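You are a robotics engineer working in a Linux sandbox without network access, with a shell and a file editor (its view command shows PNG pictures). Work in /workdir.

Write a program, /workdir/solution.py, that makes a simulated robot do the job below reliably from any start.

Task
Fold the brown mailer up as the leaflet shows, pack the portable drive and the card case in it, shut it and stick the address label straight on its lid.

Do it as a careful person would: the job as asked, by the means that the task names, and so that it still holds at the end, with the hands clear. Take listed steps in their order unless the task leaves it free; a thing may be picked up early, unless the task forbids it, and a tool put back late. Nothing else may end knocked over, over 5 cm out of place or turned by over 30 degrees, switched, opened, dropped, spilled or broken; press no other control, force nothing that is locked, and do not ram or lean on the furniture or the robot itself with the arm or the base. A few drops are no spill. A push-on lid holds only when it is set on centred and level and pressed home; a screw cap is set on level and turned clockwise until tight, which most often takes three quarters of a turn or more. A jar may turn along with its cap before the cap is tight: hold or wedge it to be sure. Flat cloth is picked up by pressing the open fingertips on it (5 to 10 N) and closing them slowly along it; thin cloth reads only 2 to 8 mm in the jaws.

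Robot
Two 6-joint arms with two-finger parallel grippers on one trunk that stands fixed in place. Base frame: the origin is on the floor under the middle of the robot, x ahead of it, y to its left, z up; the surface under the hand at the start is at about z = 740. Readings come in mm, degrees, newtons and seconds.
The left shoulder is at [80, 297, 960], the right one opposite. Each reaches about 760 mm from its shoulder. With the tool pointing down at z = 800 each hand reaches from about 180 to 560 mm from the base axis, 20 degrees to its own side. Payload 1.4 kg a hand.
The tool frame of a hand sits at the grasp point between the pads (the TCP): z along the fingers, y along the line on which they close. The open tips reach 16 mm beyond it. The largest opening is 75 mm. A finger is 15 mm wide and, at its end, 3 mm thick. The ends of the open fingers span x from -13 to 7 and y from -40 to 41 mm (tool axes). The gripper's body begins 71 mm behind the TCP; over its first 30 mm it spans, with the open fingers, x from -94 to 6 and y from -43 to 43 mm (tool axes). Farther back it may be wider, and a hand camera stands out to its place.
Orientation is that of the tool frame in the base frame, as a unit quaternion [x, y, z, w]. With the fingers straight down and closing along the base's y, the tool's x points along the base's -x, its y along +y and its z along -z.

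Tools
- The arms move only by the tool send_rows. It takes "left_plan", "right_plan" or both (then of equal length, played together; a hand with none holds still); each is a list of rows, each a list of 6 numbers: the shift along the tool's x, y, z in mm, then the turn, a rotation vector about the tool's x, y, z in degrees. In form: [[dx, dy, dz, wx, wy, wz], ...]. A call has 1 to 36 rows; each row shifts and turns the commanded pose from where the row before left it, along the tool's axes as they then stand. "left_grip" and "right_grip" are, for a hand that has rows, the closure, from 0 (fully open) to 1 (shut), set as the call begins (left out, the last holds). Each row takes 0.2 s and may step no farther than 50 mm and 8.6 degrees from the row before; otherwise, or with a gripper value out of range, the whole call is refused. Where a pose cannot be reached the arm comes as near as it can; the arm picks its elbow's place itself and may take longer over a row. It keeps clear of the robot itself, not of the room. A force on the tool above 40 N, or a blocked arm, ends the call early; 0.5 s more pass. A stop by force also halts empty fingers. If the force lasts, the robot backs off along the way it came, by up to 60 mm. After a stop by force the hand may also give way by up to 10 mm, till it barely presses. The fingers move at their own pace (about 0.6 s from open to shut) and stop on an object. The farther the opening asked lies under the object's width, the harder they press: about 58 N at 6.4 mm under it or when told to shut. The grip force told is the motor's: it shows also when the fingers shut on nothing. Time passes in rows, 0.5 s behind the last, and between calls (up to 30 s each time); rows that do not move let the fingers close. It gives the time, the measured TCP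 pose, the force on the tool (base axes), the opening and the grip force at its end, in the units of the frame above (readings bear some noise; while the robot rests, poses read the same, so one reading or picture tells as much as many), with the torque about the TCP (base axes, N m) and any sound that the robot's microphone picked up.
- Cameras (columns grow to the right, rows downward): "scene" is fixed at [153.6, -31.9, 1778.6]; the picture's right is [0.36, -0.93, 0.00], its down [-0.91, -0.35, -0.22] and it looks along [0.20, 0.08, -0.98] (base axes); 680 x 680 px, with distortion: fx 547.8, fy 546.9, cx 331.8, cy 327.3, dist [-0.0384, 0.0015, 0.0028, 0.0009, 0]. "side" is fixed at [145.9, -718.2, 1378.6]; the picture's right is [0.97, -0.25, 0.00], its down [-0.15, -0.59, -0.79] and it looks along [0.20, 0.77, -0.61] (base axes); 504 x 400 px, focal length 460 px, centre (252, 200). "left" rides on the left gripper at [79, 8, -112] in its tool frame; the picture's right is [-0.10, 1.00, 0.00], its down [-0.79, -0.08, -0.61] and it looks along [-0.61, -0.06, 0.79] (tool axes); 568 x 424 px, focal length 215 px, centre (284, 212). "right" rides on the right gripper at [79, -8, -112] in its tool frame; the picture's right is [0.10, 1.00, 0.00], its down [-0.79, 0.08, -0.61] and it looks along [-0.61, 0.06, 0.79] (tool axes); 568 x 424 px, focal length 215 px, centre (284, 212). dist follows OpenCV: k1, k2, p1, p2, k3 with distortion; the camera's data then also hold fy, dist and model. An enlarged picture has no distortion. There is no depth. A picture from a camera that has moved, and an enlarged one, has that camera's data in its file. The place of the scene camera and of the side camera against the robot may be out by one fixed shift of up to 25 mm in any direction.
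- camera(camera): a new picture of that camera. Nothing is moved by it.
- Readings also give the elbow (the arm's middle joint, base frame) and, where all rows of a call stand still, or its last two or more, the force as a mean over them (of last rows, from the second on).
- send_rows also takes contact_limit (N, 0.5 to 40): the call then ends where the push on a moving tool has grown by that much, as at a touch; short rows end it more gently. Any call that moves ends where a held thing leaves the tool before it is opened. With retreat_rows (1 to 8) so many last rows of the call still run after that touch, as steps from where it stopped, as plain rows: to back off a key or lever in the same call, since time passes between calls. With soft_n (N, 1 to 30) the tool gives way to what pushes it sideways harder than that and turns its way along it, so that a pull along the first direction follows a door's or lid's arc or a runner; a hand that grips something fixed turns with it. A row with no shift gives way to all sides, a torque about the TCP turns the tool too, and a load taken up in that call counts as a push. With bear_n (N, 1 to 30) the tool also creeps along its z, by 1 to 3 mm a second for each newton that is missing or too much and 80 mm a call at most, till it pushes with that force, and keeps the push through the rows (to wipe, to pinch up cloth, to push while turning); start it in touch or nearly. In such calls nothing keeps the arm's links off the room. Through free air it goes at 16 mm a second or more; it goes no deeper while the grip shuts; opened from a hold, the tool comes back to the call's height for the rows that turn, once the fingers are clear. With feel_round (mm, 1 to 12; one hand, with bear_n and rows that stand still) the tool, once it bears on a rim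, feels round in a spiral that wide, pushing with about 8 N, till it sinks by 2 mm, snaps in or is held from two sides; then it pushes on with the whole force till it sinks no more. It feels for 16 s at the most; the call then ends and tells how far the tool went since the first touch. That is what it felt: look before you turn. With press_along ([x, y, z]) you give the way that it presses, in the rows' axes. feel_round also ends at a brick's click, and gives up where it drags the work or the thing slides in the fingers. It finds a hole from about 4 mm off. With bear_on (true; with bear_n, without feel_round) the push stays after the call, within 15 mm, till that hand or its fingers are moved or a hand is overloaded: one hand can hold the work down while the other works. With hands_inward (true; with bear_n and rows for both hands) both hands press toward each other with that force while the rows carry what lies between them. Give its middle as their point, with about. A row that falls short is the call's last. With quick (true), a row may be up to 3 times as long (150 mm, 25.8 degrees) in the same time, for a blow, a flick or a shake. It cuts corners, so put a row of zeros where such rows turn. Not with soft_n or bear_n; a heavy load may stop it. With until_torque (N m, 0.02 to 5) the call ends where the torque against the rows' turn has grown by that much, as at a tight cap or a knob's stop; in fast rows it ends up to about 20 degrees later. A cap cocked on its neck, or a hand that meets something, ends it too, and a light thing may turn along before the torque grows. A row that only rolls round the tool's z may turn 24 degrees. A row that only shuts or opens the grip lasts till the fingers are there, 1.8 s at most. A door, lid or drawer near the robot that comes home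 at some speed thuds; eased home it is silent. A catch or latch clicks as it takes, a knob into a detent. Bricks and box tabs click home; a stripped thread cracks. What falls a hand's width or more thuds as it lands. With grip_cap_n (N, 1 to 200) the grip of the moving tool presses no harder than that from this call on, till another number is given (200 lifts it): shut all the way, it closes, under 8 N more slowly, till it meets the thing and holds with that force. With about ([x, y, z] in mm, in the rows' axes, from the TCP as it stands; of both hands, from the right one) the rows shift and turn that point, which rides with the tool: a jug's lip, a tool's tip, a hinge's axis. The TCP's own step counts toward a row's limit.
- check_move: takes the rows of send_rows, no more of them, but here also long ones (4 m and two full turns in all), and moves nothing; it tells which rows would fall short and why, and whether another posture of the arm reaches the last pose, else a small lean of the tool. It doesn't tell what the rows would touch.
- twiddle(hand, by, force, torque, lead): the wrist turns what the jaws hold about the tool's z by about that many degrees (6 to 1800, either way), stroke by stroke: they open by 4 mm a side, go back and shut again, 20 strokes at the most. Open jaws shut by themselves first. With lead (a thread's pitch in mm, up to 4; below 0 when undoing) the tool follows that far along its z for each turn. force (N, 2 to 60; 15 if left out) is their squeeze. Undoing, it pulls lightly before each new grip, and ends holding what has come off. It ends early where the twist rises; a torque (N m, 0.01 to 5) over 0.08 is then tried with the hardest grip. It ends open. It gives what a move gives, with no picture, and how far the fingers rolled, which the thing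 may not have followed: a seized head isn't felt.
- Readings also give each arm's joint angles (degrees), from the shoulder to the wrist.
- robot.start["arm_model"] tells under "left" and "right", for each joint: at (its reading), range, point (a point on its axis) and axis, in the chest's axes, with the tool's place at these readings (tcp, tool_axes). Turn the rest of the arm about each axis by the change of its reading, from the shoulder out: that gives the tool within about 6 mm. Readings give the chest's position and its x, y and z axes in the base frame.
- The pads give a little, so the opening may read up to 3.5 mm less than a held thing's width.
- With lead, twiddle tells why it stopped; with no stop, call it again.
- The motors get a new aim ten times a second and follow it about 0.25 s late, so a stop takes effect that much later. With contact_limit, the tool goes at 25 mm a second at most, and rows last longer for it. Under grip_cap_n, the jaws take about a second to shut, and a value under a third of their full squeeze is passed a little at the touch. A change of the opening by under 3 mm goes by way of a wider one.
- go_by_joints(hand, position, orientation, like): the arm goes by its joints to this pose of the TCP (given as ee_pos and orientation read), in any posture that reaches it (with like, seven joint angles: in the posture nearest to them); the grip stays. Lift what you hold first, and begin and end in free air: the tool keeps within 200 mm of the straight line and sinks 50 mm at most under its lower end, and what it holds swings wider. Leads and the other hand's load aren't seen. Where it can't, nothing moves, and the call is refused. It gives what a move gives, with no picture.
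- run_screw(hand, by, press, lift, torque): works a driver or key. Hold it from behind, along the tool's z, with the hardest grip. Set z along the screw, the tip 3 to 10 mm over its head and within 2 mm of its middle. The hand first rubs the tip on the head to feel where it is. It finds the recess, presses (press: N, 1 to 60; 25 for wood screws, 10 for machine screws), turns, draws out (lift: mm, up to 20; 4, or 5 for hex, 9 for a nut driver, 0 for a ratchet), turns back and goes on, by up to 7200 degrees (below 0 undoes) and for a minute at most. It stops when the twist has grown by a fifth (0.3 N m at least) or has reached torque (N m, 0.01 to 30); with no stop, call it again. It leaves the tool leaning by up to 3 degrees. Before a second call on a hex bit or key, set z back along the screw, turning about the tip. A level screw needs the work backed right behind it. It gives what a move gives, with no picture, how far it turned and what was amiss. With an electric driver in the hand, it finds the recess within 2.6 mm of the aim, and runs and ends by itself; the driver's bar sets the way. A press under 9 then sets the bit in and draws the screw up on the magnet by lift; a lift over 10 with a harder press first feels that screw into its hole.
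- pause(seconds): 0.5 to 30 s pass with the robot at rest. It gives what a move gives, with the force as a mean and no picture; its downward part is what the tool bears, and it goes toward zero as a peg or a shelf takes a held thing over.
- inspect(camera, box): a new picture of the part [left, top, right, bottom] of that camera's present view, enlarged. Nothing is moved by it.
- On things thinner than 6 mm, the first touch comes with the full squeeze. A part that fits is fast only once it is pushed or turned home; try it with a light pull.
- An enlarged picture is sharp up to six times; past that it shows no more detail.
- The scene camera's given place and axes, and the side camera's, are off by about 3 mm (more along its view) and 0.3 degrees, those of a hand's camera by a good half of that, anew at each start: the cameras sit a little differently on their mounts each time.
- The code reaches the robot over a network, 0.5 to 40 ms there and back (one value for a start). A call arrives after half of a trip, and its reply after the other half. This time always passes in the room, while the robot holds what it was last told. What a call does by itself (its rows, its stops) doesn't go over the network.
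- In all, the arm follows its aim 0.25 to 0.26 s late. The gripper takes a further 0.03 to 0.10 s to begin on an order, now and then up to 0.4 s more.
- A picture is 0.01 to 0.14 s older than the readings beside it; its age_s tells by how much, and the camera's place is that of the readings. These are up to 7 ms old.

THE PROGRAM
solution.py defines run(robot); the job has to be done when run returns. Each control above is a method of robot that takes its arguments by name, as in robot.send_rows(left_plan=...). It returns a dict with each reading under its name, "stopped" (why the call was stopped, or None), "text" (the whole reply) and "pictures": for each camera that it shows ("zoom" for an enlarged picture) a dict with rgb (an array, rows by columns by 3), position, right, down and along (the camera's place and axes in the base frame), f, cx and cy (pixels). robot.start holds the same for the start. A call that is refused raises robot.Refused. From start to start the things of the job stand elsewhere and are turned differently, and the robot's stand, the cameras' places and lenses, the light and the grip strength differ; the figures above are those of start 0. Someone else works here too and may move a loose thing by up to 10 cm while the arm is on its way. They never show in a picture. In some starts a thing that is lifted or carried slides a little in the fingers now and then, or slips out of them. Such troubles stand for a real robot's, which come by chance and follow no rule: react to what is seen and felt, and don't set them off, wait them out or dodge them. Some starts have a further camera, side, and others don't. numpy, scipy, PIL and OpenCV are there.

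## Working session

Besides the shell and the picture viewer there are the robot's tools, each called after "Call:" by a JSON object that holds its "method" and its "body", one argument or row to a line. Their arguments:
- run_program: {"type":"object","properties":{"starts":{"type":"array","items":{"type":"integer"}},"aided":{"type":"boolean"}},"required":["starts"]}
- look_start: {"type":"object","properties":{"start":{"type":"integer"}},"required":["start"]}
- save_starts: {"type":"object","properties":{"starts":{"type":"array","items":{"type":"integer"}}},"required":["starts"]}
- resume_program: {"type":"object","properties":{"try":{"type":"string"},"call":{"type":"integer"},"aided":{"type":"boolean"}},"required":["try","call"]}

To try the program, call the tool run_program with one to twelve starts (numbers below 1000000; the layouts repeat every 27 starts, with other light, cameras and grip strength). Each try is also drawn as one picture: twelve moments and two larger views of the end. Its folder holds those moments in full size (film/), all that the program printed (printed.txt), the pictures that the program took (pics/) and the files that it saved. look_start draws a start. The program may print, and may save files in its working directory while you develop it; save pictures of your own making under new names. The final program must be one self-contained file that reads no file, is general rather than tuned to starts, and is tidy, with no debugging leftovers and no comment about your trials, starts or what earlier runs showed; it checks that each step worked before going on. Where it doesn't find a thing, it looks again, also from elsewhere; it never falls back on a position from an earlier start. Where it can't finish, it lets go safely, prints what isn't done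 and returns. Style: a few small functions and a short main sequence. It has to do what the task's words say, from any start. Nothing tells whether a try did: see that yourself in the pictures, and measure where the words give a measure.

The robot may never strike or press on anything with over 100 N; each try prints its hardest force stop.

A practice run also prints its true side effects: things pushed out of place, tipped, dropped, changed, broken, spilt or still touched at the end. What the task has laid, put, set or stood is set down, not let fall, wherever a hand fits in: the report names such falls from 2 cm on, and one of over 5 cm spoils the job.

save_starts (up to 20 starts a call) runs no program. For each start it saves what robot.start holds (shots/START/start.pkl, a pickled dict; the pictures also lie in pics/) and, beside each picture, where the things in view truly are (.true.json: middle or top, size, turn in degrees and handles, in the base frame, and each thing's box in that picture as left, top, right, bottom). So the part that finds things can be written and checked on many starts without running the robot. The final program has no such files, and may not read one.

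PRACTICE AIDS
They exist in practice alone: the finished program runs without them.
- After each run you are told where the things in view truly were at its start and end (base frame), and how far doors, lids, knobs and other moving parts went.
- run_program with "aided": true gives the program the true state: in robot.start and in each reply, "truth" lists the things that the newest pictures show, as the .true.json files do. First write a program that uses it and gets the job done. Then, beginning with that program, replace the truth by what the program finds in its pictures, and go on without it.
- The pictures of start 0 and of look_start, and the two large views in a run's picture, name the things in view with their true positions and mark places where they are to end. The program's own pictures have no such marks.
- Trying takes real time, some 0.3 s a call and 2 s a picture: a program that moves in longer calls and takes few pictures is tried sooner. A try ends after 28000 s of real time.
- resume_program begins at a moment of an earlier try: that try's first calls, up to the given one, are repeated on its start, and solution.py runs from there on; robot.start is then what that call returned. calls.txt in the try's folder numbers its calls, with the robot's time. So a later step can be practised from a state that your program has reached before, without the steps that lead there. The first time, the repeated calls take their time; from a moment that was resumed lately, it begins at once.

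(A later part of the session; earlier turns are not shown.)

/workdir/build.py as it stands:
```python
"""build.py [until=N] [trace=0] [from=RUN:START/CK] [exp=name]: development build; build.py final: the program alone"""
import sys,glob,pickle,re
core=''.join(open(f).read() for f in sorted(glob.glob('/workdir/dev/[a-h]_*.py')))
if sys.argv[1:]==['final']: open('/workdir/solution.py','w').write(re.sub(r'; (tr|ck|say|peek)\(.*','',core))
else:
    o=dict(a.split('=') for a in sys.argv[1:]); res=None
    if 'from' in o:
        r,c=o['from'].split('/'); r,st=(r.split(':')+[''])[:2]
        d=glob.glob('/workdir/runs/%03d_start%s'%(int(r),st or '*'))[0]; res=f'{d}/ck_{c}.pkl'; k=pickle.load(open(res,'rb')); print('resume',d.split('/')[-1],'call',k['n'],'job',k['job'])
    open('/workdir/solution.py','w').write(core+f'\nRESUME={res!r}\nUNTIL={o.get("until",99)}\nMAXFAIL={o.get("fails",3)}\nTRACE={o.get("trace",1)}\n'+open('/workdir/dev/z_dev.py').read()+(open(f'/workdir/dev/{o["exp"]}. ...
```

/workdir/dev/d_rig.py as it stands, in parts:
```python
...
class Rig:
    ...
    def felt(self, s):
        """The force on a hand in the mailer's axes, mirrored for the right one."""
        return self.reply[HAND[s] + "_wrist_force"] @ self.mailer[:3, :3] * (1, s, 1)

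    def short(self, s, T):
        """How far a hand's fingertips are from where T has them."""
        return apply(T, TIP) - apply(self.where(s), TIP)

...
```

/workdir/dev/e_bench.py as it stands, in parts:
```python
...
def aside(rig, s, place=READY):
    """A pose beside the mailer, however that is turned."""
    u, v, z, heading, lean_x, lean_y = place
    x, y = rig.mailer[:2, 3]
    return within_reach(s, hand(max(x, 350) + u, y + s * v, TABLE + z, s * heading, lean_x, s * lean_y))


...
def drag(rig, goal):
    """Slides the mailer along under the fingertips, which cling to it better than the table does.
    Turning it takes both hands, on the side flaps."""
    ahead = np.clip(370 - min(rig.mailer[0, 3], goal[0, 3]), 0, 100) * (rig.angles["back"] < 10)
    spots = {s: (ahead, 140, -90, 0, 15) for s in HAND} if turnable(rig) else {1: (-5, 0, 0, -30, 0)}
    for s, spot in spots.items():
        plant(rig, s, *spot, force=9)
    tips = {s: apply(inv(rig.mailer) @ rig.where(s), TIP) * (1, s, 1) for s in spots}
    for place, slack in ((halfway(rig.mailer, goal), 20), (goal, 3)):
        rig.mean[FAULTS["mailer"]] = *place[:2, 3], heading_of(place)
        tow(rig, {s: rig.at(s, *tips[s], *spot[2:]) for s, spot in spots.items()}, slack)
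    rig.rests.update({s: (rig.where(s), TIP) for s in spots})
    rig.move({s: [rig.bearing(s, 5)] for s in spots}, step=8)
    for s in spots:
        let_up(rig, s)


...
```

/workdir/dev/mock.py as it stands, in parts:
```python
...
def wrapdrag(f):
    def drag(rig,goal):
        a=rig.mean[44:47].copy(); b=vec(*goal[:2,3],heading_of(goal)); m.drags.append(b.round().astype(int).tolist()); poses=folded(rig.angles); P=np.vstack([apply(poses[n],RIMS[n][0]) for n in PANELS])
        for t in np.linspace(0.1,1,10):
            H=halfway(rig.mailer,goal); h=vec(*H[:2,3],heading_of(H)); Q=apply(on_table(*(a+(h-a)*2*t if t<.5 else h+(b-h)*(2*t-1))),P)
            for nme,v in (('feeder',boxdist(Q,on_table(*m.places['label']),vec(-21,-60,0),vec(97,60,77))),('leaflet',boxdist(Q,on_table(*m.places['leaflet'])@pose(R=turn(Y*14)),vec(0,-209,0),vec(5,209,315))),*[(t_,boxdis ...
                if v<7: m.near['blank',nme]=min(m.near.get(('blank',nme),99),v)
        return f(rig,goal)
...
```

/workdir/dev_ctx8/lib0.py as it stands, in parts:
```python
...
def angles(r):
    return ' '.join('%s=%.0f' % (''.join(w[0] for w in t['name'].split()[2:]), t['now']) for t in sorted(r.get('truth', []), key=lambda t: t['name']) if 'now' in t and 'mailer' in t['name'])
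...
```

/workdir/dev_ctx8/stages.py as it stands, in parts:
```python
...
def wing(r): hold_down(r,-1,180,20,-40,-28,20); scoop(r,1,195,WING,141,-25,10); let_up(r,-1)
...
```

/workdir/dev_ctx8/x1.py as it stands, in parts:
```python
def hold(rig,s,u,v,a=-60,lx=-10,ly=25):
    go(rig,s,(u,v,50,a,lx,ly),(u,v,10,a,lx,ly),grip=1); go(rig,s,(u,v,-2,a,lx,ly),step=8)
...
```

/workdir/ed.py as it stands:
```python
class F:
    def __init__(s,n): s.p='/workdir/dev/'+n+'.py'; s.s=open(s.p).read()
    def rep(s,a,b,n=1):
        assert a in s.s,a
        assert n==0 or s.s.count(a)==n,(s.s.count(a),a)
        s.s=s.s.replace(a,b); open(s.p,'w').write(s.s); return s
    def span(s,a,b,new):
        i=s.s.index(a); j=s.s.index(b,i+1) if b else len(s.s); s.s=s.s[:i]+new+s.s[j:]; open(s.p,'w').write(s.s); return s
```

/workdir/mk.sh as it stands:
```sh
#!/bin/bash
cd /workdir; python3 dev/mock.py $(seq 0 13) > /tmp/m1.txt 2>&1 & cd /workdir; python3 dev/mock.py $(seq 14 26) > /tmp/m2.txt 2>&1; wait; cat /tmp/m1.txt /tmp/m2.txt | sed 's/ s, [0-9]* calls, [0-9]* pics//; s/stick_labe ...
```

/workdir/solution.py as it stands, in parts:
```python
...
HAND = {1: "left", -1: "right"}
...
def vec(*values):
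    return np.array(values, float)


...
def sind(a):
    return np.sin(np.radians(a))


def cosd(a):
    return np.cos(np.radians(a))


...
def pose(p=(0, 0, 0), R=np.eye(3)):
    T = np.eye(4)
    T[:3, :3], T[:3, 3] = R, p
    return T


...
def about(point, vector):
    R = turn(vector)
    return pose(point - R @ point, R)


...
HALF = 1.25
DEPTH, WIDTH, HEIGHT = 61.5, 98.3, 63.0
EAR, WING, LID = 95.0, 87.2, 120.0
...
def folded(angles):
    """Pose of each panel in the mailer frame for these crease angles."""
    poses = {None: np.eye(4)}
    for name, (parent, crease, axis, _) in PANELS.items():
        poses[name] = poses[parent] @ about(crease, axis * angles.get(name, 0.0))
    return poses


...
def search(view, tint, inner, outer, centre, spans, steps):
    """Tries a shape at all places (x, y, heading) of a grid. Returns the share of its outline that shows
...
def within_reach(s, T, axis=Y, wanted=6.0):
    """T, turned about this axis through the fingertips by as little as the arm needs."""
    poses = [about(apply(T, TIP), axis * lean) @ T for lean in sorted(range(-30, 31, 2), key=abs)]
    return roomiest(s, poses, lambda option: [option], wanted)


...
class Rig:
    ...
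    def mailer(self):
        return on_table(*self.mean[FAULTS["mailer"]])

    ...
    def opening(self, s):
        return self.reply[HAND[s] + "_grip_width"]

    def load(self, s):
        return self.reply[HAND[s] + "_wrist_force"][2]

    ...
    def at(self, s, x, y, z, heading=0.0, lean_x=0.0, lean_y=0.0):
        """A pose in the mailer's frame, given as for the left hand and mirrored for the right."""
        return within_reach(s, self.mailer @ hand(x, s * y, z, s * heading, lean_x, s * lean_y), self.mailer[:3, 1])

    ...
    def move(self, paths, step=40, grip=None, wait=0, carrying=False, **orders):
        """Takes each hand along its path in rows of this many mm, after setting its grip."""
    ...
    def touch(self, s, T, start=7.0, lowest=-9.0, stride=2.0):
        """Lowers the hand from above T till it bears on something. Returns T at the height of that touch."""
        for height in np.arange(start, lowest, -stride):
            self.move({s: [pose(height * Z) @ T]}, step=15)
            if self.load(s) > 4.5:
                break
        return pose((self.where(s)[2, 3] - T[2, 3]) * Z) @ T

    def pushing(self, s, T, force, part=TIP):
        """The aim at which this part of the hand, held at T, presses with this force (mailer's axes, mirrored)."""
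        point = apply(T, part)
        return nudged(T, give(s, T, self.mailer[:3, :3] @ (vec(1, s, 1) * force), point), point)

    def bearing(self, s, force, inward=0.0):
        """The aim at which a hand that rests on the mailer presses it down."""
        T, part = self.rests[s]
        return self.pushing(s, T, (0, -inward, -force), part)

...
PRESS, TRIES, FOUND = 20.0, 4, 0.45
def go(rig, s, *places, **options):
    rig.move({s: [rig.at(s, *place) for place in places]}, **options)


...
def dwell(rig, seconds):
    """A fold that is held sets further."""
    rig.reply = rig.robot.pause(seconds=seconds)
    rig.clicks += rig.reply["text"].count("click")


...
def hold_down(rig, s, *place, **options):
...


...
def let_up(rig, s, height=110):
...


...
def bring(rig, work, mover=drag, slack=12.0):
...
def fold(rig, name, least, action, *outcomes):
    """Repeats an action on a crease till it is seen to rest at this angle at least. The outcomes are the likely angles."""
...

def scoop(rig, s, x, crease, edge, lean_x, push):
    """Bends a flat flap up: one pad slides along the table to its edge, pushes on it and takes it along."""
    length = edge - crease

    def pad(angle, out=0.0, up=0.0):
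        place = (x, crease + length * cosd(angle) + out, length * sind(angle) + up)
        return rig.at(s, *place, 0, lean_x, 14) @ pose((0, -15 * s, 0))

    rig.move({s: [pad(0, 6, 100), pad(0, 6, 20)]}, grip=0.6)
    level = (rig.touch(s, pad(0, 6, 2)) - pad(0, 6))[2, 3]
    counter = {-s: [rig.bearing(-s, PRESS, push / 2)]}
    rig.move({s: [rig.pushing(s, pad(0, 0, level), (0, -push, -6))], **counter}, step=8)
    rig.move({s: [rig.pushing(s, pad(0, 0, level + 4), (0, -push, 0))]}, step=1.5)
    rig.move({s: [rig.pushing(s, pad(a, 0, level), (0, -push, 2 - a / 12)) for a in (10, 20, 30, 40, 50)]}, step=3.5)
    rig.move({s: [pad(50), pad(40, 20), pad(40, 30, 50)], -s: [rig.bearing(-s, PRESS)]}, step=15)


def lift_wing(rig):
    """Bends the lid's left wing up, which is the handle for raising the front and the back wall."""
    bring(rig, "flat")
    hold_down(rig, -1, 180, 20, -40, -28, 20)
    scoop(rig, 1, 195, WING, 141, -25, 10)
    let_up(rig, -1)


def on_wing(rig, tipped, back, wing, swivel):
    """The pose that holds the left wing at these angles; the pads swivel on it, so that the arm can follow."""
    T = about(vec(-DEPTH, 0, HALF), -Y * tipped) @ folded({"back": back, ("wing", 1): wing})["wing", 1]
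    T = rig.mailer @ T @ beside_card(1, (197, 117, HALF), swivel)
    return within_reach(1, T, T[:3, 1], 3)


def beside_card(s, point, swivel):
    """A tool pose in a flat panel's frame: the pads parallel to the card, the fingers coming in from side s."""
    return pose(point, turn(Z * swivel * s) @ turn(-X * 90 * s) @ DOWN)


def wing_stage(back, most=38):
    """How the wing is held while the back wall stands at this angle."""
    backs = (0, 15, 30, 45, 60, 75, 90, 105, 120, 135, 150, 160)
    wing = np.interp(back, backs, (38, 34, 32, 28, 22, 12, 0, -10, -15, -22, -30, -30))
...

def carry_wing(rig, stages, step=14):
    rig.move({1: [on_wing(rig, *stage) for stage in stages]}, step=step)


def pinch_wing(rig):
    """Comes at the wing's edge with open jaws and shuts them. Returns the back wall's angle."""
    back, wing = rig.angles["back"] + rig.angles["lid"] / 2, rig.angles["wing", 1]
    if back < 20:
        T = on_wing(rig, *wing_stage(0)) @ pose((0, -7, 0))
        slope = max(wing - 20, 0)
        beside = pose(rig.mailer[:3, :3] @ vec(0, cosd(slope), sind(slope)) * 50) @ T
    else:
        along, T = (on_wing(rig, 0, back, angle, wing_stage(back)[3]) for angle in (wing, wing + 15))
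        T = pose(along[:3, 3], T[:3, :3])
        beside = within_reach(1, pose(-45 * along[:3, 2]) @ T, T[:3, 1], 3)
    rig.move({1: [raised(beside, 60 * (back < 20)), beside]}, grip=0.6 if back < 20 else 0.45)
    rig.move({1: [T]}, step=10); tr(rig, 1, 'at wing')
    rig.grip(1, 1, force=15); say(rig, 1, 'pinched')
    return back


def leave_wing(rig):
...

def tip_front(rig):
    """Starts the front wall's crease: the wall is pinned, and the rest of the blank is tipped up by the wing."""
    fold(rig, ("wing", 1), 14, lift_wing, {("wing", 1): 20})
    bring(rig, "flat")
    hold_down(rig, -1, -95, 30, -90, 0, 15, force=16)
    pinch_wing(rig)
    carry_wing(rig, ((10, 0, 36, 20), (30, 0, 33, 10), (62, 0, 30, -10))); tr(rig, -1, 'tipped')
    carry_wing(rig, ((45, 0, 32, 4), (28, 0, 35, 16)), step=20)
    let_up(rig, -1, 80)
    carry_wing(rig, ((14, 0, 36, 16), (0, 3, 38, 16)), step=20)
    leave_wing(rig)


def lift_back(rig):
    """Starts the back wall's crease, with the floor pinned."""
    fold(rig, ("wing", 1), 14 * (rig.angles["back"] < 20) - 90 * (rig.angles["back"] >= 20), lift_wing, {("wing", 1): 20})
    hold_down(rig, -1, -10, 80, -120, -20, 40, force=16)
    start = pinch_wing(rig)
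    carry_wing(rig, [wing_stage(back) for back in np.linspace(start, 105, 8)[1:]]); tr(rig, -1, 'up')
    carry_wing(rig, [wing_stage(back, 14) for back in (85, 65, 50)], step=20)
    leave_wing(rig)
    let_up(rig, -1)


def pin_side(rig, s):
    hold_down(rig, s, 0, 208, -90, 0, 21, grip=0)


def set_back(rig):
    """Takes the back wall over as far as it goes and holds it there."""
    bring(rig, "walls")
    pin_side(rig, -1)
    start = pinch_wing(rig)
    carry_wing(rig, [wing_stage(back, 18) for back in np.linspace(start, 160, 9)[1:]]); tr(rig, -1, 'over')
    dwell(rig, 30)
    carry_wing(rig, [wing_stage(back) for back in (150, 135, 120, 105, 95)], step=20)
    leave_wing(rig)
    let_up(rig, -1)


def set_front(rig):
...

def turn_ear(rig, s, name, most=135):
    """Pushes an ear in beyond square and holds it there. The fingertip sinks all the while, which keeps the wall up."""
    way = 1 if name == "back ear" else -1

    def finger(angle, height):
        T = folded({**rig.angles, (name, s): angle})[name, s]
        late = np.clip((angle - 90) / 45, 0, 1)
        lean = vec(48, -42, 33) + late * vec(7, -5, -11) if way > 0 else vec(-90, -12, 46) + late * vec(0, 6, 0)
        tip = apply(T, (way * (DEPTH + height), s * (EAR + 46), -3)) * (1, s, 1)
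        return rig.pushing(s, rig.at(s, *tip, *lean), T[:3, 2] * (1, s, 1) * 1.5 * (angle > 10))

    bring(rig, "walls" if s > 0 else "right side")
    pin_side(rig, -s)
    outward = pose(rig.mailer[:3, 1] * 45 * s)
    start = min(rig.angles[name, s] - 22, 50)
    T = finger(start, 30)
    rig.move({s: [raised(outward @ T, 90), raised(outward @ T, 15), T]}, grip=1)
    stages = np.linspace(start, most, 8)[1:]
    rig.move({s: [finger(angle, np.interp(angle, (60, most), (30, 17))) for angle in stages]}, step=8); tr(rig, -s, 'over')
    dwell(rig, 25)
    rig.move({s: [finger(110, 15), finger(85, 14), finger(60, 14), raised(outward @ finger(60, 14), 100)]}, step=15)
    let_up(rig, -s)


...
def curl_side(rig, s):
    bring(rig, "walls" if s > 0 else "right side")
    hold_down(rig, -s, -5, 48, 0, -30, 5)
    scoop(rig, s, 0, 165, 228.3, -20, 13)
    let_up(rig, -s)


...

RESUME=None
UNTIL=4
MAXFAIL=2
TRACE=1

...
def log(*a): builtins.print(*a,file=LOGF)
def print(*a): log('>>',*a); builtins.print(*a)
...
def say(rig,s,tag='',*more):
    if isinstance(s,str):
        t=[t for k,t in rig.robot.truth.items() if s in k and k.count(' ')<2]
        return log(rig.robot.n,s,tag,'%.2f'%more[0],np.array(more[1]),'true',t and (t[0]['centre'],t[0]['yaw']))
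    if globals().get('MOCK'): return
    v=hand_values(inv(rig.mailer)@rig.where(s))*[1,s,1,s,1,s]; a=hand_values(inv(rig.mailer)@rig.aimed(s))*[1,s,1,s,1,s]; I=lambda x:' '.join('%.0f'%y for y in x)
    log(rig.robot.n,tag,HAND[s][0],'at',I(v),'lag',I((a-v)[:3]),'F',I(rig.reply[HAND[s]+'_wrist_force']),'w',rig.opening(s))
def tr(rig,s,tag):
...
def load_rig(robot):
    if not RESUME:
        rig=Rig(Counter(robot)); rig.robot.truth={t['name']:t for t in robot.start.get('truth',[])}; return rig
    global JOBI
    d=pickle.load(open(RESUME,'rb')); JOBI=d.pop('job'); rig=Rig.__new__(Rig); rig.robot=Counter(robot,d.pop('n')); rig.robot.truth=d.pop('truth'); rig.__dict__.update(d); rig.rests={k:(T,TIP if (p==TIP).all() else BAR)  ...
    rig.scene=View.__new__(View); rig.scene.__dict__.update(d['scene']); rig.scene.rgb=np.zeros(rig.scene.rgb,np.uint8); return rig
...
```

```bash
cd /workdir; python3 - <<'E'
from ed import F
f=F('z_dev')
f.span('    RESUME=None\n','    if not RESUME:','''    RESUME=None
    if robot.start.get('time_s',1)>0 and not globals().get('MOCK'):
        m=re.search(r'start(\\d+)',os.getcwd()); RESUME=RESUMES[m[1]] if len(RESUMES)>1 else list(RESUMES.values())[0]
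''')
s=open('build.py').read()
i=s.index("    o=dict(a.split"); j=s.index("    open('/workdir/solution.py','w').write(core+")
s=s[:i]+'''    o=dict(a.split('=') for a in sys.argv[1:]); res={}
    for item in filter(None,o.get('from','').split(',')):
        r,c=item.split('/'); r,st=(r.split(':')+[''])[:2]
        d=glob.glob('/workdir/runs/%03d_start%s'%(int(r),st or '*'))[0]; res[st]=f'{d}/ck_{c}.pkl'; k=pickle.load(open(res[st],'rb')); print('resume',d.split('/')[-1],'call',k['n'],'job',k['job'])
'''+s[j:].replace('RESUME={res!r}','RESUMES={res!r}')
open('build.py','w').write(s)

f=F('f_fold')
f.span('def scoop','def on_wing','''def scoop(rig, s, x, crease, edge, lean_x, push):
    """Bends a flat flap up: one pad slides along the table to its edge, pushes on it and takes it along.
    Tells whether the pad kept its hold."""
    length = edge - crease

    def pad(angle, out=0.0, up=0.0):
        place = (x, crease + length * cosd(angle) + out, length * sind(angle) + up)
        return rig.at(s, *place, 0, lean_x, 14) @ pose((0, -15 * s, 0))

    def holds(T):
        return np.linalg.norm(rig.short(s, T)[:2]) < 13

    rig.move({s: [pad(0, 6, 20)]})
    level = (rig.touch(s, pad(0, 6, 2)) - pad(0, 6))[2, 3]; say(rig, s, 'touched', pad(0, 0, level))
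    counter = {-s: [rig.bearing(-s, PRESS, (0, -push / 2))]}
    rig.move({s: [rig.pushing(s, pad(0, 0, level), (0, -push, -6))], **counter}, step=8); say(rig, s, 'at edge', pad(0, 0, level))
    for angle, step in ((0, 1.5), (2, 1.5), (4, 1.5), (7, 2), (12, 3), (20, 3.5), (30, 3.5), (40, 3.5), (50, 3.5)):
        T = pad(angle, 0, level)
        rig.move({s: [rig.pushing(s, T, (0, -push, 2 * (angle > 5) - angle / 12))]}, step=step); say(rig, s, str(angle), T)
        if not holds(T):
            break
    rig.move({s: [pad(max(angle, 20)), pad(40, 20), pad(40, 30, 20)], -s: [rig.bearing(-s, PRESS)]}, step=15)
    return angle > 30


def scoop_up(rig, s, *flap):
    x, _, edge, lean_x, _ = flap
    go(rig, s, (x, edge, 100, 0, lean_x, 14), grip=0.6)
    any(scoop(rig, s, *flap) for _ in range(3))
    go(rig, s, (x, edge, 100, 0, lean_x, 14))


def lift_wing(rig):
    """Bends the lid's left wing up, which is the handle for raising the front and the back wall."""
    bring(rig, "flat")
    hold_down(rig, -1, 180, 20, -40, -28, 20)
    scoop_up(rig, 1, 195, WING, 141, -25, 10)
    let_up(rig, -1)


''')
f.span('def on_wing','def beside_card','''def tipped_panels(tipped, back, wing):
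    """The panels' poses while the blank is tipped up round the front wall's crease."""
    poses = folded({"back": back, ("wing", 1): wing})
    return {name: about(vec(-DEPTH, 0, HALF), -Y * tipped) @ T for name, T in poses.items()}


def on_wing(rig, tipped, back, wing, swivel):
    """The pose that holds the left wing at these angles; the pads swivel on it, so that the arm can follow."""
    T = rig.mailer @ tipped_panels(tipped, back, wing)["wing", 1] @ beside_card(1, (197, 117, HALF), swivel)
    return within_reach(1, T, T[:3, 1], 3)


''')
f.span('def carry_wing','def pinch_wing','''def carry_wing(rig, stages):
    rig.move({1: [on_wing(rig, *stage) for stage in stages]}, step=20)


def swing_wing(rig, stages, forces):
    """Bends a wall's crease by the wing. The hand pushes harder where it lags, and gives way along the lid."""
    extra = out = 0.0
    for stage, force in zip(stages, forces):
        along, _, across = tipped_panels(*stage[:3])["lid"][:3, :3].T
        T = on_wing(rig, *stage)
        rig.move({1: [rig.pushing(1, pose(rig.mailer[:3, :3] @ along * out) @ T, (force + extra) * across)]}, step=14); say(rig, 1, '%.0f %.0f push %.1f out %.1f' % (*stage[:2], force + extra, out), T)
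        extra = np.clip(extra + 0.12 * rig.short(1, T) @ rig.mailer[:3, :3] @ across, -force, 2.5)
        out += 0.3 * (rig.felt(1) @ along - 1.5)


''')
f.span('def tip_front','def turn_ear(','''def tip_front(rig):
    """Starts the front wall's crease: the wall is pinned, and the rest of the blank is tipped up by the wing."""
    fold(rig, ("wing", 1), 14, lift_wing, {("wing", 1): 30}, {("wing", 1): 15})
    bring(rig, "flat")
    hold_down(rig, -1, -83, 20, -90, -8, 15)
    pinch_wing(rig)
    swing_wing(rig, ((10, 0, 36, 20), (22, 0, 34, 14), (35, 0, 32, 7), (48, 0, 31, -1), (60, 0, 30, -9)), [1] * 5); tr(rig, -1, 'tipped')
    dwell(rig, 6)
    carry_wing(rig, ((45, 0, 32, 4), (28, 0, 35, 16)))
    let_up(rig, -1, 80)
    carry_wing(rig, ((14, 0, 36, 16), (0, 3, 38, 16)))
    leave_wing(rig)


def lift_back(rig):
    """Starts the back wall's crease, with the floor pinned."""
    if rig.angles["back"] < 20:
        fold(rig, ("wing", 1), 14, lift_wing, {("wing", 1): 30}, {("wing", 1): 15})
    hold_down(rig, -1, -20, 45, -90, -16, 20)
    backs = np.linspace(pinch_wing(rig), 98, 7)[[1, 2, 3, 4, 5, 6, 6]]
    swing_wing(rig, [wing_stage(back) for back in backs], backs / 30); tr(rig, -1, 'up')
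    dwell(rig, 10)
    carry_wing(rig, [wing_stage(back, 14) for back in (85, 65, 54)])
    leave_wing(rig)
    let_up(rig, -1)


def set_back(rig):
    """Takes the back wall over as far as it goes and holds it there."""
    bring(rig, "walls")
    hold_down(rig, -1, 0, 208, -90, 0, 21, grip=0)
    backs = np.linspace(pinch_wing(rig), 148, 8)[[1, 2, 3, 4, 5, 6, 7, 7]]
    swing_wing(rig, [wing_stage(back, 18) for back in backs], (backs - rig.angles["back"]) / 22); tr(rig, -1, 'over')
    dwell(rig, 30)
    carry_wing(rig, [wing_stage(back) for back in (135, 120, 105, 92)])
    leave_wing(rig)
    let_up(rig, -1)


def set_front(rig):
    """Pushes the front wall over as far as it goes and holds it there."""
    def finger(angle, force):
        lean = np.clip(angle - 100, -25, -12)
        face = max(lean + 98, angle)
        outward = vec(-sind(angle), 0, -cosd(angle))
        tip = vec(-DEPTH - 62 * cosd(angle), y, 62 * sind(angle) + HALF) + 13 * vec(cosd(face), 0, -sind(face))
        return rig.pushing(1, rig.at(1, *(tip + 3.5 * outward), -90, lean, 33), -force * outward - 2 * Z * (force > 4))

    y, pin = (35, (28, 50, -110, 5, 33)) if rig.angles["back"] < 65 else (0, (27, 86, -100, -12, 38))
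    bring(rig, "walls")
    hold_down(rig, -1, *pin)
    go(rig, 1, (-110, 120, 130, -80, -15, 25), (-140, y, 90, -90, -20, 33), (-135, y, 13, -90, -25, 33), grip=1)
    way = ((25, 0), (45, 4), (60, 5), (75, 5), (90, 5), (110, 6), (130, 7), (148, 10))
    rig.move({1: [finger(*stage) for stage in way],
              -1: [rig.bearing(-1, PRESS, (-0.6 * force * sind(angle), 0)) for angle, force in way]}, step=8); tr(rig, -1, 'over')
    dwell(rig, 30)
    rig.move({1: [finger(*stage) for stage in ((130, 4), (110, 2), (85, 0))], -1: [rig.bearing(-1, PRESS)]}, step=12)
    go(rig, 1, (-90, y, 55, -90, -20, 33), (-90, y + 60, 130, -90, -15, 25))
    let_up(rig, -1)


def raise_walls(rig):
    fold(rig, "front", 17, tip_front, {"front": 27, ("wing", 1): 35, "back": 0})
    fold(rig, "back", 38, lift_back, {"back": 50, "lid": 2, ("wing", 1): 15})
    for _ in range(2):
        fold(rig, "front", 82, set_front, {"front": 87, ("front ear", 1): -10, ("front ear", -1): -10})
        fold(rig, "back", 80, set_back, {"back": 86, "lid": 3, ("wing", 1): 4})


def pin_floor(rig, s):
    hold_down(rig, s, -5, 48, 0, -30, 5)


''')
f.rep('    pin_side(rig, -s)\n','    pin_floor(rig, -s)\n').rep('hold_down(rig, -s, -5, 48, 0, -30, 5)','pin_floor(rig, -s)',2).rep('scoop(rig, s, 0, 165, 228.3, -20, 13)','scoop_up(rig, s, 0, 165, 228.3, -20, 13)')
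F('z_dev').rep("""    log(rig.robot.n,tag,HAND[s][0],'at',I(v),'lag',I((a-v)[:3]),'F',I(rig.reply[HAND[s]+'_wrist_force']),'w',rig.opening(s))""",
"""    if more: return log(rig.robot.n,' ',tag,'short','%.1f %.1f %.1f'%tuple(rig.short(s,more[0])@rig.mailer[:3,:3]*[1,s,1]),'F',I(rig.felt(s)),'other',I(rig.felt(-s)))
    log(rig.robot.n,tag,HAND[s][0],'at',I(v),'lag',I((a-v)[:3]),'F',I(rig.felt(s)),'w',rig.opening(s))""")
E
python3 build.py; time ./mk.sh | grep -B1 -v "^start" | cut -c1-330
```

```text
start 0: 1090 ['d 580,285 c28', 'c 570,365 c30', 'c 570,365 c30'] [[307, -25, 0], [408, 40, 0], [400, 170, 0], [408, 40, 0], [381, -25, 0]]
    drag/tow: hands 6; drag/let_up: hands 3; 
--
start 2: 1073 ['c 570,343 c25', 'd 670,403 c20'] [[394, 39, 0], [408, 47, 0], [400, 180, 0], [408, 47, 0], [400, -25, 0]]
    drag/tow: hands 4; bring/drag: hands 4; drag/let_up: hands 5; 
--
start 4: 1061 ['c 570,268 c32', 'd 670,328 c20'] [[367, -42, 0], [408, -24, 0], [400, 110, 0], [408, -24, 0]]
    blank: leaflet 0; drag/tow: hands 2; bring/drag: hands 4; drag/let_up: hands 2; 
--
start 7: 1069 ['c 570,253 c32', 'd 560,323 c13'] [[283, -57, 0], [390, -25, 0], [390, 49, 0], [390, -25, 0], [357, -25, 0]]
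    put_in/carry: slabl 4; bend_flap/pin_load: slabr 6; crimp_wing/pin_load: slabr 6; 
--
start 9: 1060 ['d 580,408 c30'] [[385, 26, 0], [408, 30, 0], [400, 160, 0], [408, 30, 0], [400, -25, 0]]
    drag/tow: hands 5; bring/drag: hands 7; drag/let_up: hands 3; 
--
start 11: 1026 ['d 580,262 c28', 'c 560,332 c17'] [[385, -48, 0], [408, -25, 0]]
    blank: leaflet 1; 
--
start 16: 1069 ['d 610,309 c26', 'c 560,379 c20'] [[385, -3, 0], [408, 54, 0], [400, 184, 0], [408, 54, 0], [400, -25, 0]]
    drag/tow: hands 5; bring/drag: hands 6; drag/let_up: hands 4; 
start 17: 1072 ['c 570,214 c32', 'd 670,274 c20', 'd 670,274 c20'] [[367, -96, 0], [408, -25, 0], [400, 22, 0], [408, -25, 0]]
    blank: leaflet 0; 
start 18: 1073 ['d 580,259 c28', 'c 560,329 c17'] [[328, -51, 0], [408, 34, 0], [400, 164, 0], [408, 34, 0], [400, -25, 0]]
    blank: feeder 3; drag/tow: hands 6; bring/drag: hands 7; drag/let_up: hands 2; 
start 19: 1068 ['d 580,277 c28', 'c 560,347 c17'] [[370, -33, 0], [408, -8, 0], [400, 122, 0], [408, -8, 0], [400, -25, 0]]
    drag/tow: hands 6; bring/drag: hands 6; drag/let_up: hands 5; 
--
start 22: 1050 ['c 570,226 c32', 'd 560,296 c13', 'd 560,296 c13'] [[322, -84, 0], [408, -25, 0], [396, -25, 0]]
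    blank: leaflet 6; 
real	0m57.835s
user	1m48.237s
sys	0m1.554s
```

```bash
cd /workdir; python3 - <<'E'
from ed import F
F('e_bench').rep("(ahead, 140, -90, 0, 15)","(ahead, 144, -90, 0, 24)")
s=open('dev/mock.py').read(); s=s.replace("if v<7: m.near['blank',nme]=min(m.near.get(('blank',nme),99),v)","if v<7: kk='blank%d@%.1f'%(len(m.drags),t),nme; m.near[kk]=min(m.near.get(kk,99),v)"); open('dev/mock.py','w').write(s)
E
python3 build.py; python3 dev/mock.py 4 11 17 18 9| cut -c1-400; python3 -c "
import pickle; print(pickle.load(open('leaf.pkl','rb')))"
```

```text
start 4: 1061 s, 588 calls, 145 pics ['c 570,268 c32', 'd 670,328 c20'] [[367, -42, 0], [408, -24, 0], [400, 110, 0], [408, -24, 0]]
    blank1@0.1: leaflet 0; blank1@0.2: leaflet 1; blank1@0.3: leaflet 3; blank1@0.4: leaflet 6; drag/tow: hands 2; bring/drag: hands 4; drag/let_up: hands 2; stick_label/take_label: feederr 6
start 11: 1026 s, 558 calls, 139 pics ['d 580,262 c28', 'c 560,332 c17'] [[385, -48, 0], [408, -25, 0]]
    blank1@0.1: leaflet 1; blank1@0.2: leaflet 5; stick_label/take_label: feederr 6
start 17: 1072 s, 597 calls, 147 pics ['c 570,214 c32', 'd 670,274 c20', 'd 670,274 c20'] [[367, -96, 0], [408, -25, 0], [400, 22, 0], [408, -25, 0]]
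    blank1@0.1: leaflet 0; blank1@0.2: leaflet 0; blank1@0.3: leaflet 2; blank1@0.4: leaflet 5; drag/plant: feederr 6; drag/tow: feederr 5; stick_label/take_label: feederr 6
start 18: 1073 s, 599 calls, 148 pics ['d 580,259 c28', 'c 560,329 c17'] [[328, -51, 0], [408, 34, 0], [400, 164, 0], [408, 34, 0], [400, -25, 0]]
    blank1@0.1: feeder 3; drag/tow: hands 6; bring/drag: hands 7; drag/let_up: hands 2; stick_label/take_label: feederr 5
start 9: 1060 s, 590 calls, 146 pics ['d 580,408 c30'] [[385, 26, 0], [408, 30, 0], [400, 160, 0], [408, 30, 0], [400, -25, 0]]
    drag/plant: rooml 6, feederr 6; drag/tow: feederr 0, hands 5; bring/drag: feederr 0, hands 7; drag/let_up: feederr 0, hands 3; stick_label/take_label: feederr 6
{0: (np.float32(0.9904828), 600, -28), 1: (np.float32(0.8464607), 690, -58), 2: (np.float32(0.85113764), 730, -8), 3: (np.float32(0.8884814), 712, -146), 4: (np.float32(0.7144589), 660, -76), 5: (np.float32(0.68394727), 628, -152), 6: (np.float32(0.7635644), 602, -86), 7: (np.float32(0.87738127), 580, -90), 8: (np.float32(0.9142185), 734, -78), 9: (np.float32(0.88828784), 722, 2), 10: (np.float32(0.8728346), 714, -54), 11: (np.float32(0.81371176), 694, -92), 12: (np.float32(0.5300202), 734, -126), 13: (np.float32(0.93957543), 666, -140), 14: (np.float32(0.88767165), 776, -138), 15: (np.float32(0.8446707), 664, -48), 16: (np.float32(0.915703), 686, -28), 17: (np.float32(0.8409038), 656, -132), 18: (np.float32(0.69929576), 614, -96), 19: (np.float32(0.8582872), 662, -84), 20: (np.float32(0.93052846), 786, -16), 21: (np.float32(0.6963875), 728, -96), 22: (np.float32(0.8780798), 616, -130), 23: (np.float32(0.9116783), 672, -146), 24: (np.float32(0.32727477), 582, -188), 25: (np.float32(0.45723274), 624, -144), 26: (np.float32(0.8899566), 620, -124)}
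```

```bash
cd /workdir; python3 - <<'E'
from ed import F
F('e_bench').rep("(ahead, 144, -90, 0, 24)","(ahead, 140, -90, 0, 15)").rep("rig.move({s: [pose(leads[s]) @ T] for s, T in goals.items()}, step=10)","rig.move({s: [pose(leads[s]) @ goals[s] if s in goals else aside(rig, s)] for s in HAND}, step=10)")
E
python3 build.py; time ./mk.sh | grep -v "blank1@0.1" | grep -B1 -v "^start" | cut -c1-330; python3 build.py until=5 fails=3 from=78:12/job4; rm -rf runs/07[0-7]*/pics
```

```text
start 7: 1069 ['c 570,253 c32', 'd 560,323 c13'] [[283, -57, 0], [390, -25, 0], [390, 49, 0], [390, -25, 0], [357, -25, 0]]
    put_in/carry: slabl 4; bend_flap/pin_load: slabr 6; crimp_wing/pin_load: slabr 6; 
--
start 22: 1050 ['c 570,226 c32', 'd 560,296 c13', 'd 560,296 c13'] [[322, -84, 0], [408, -25, 0], [396, -25, 0]]
    blank1@0.4: leaflet 6; blank1@0.5: leaflet 6; blank1@0.6: leaflet 6; blank1@0.7: leaflet 6; 
resume 078_start12 call 631 job 4
real	0m55.640s
user	1m45.137s
sys	0m1.369s
```

```bash
cd /workdir; python3 build.py fails=3 from=78:12/job4
```

```text
resume 078_start12 call 631 job 4
```

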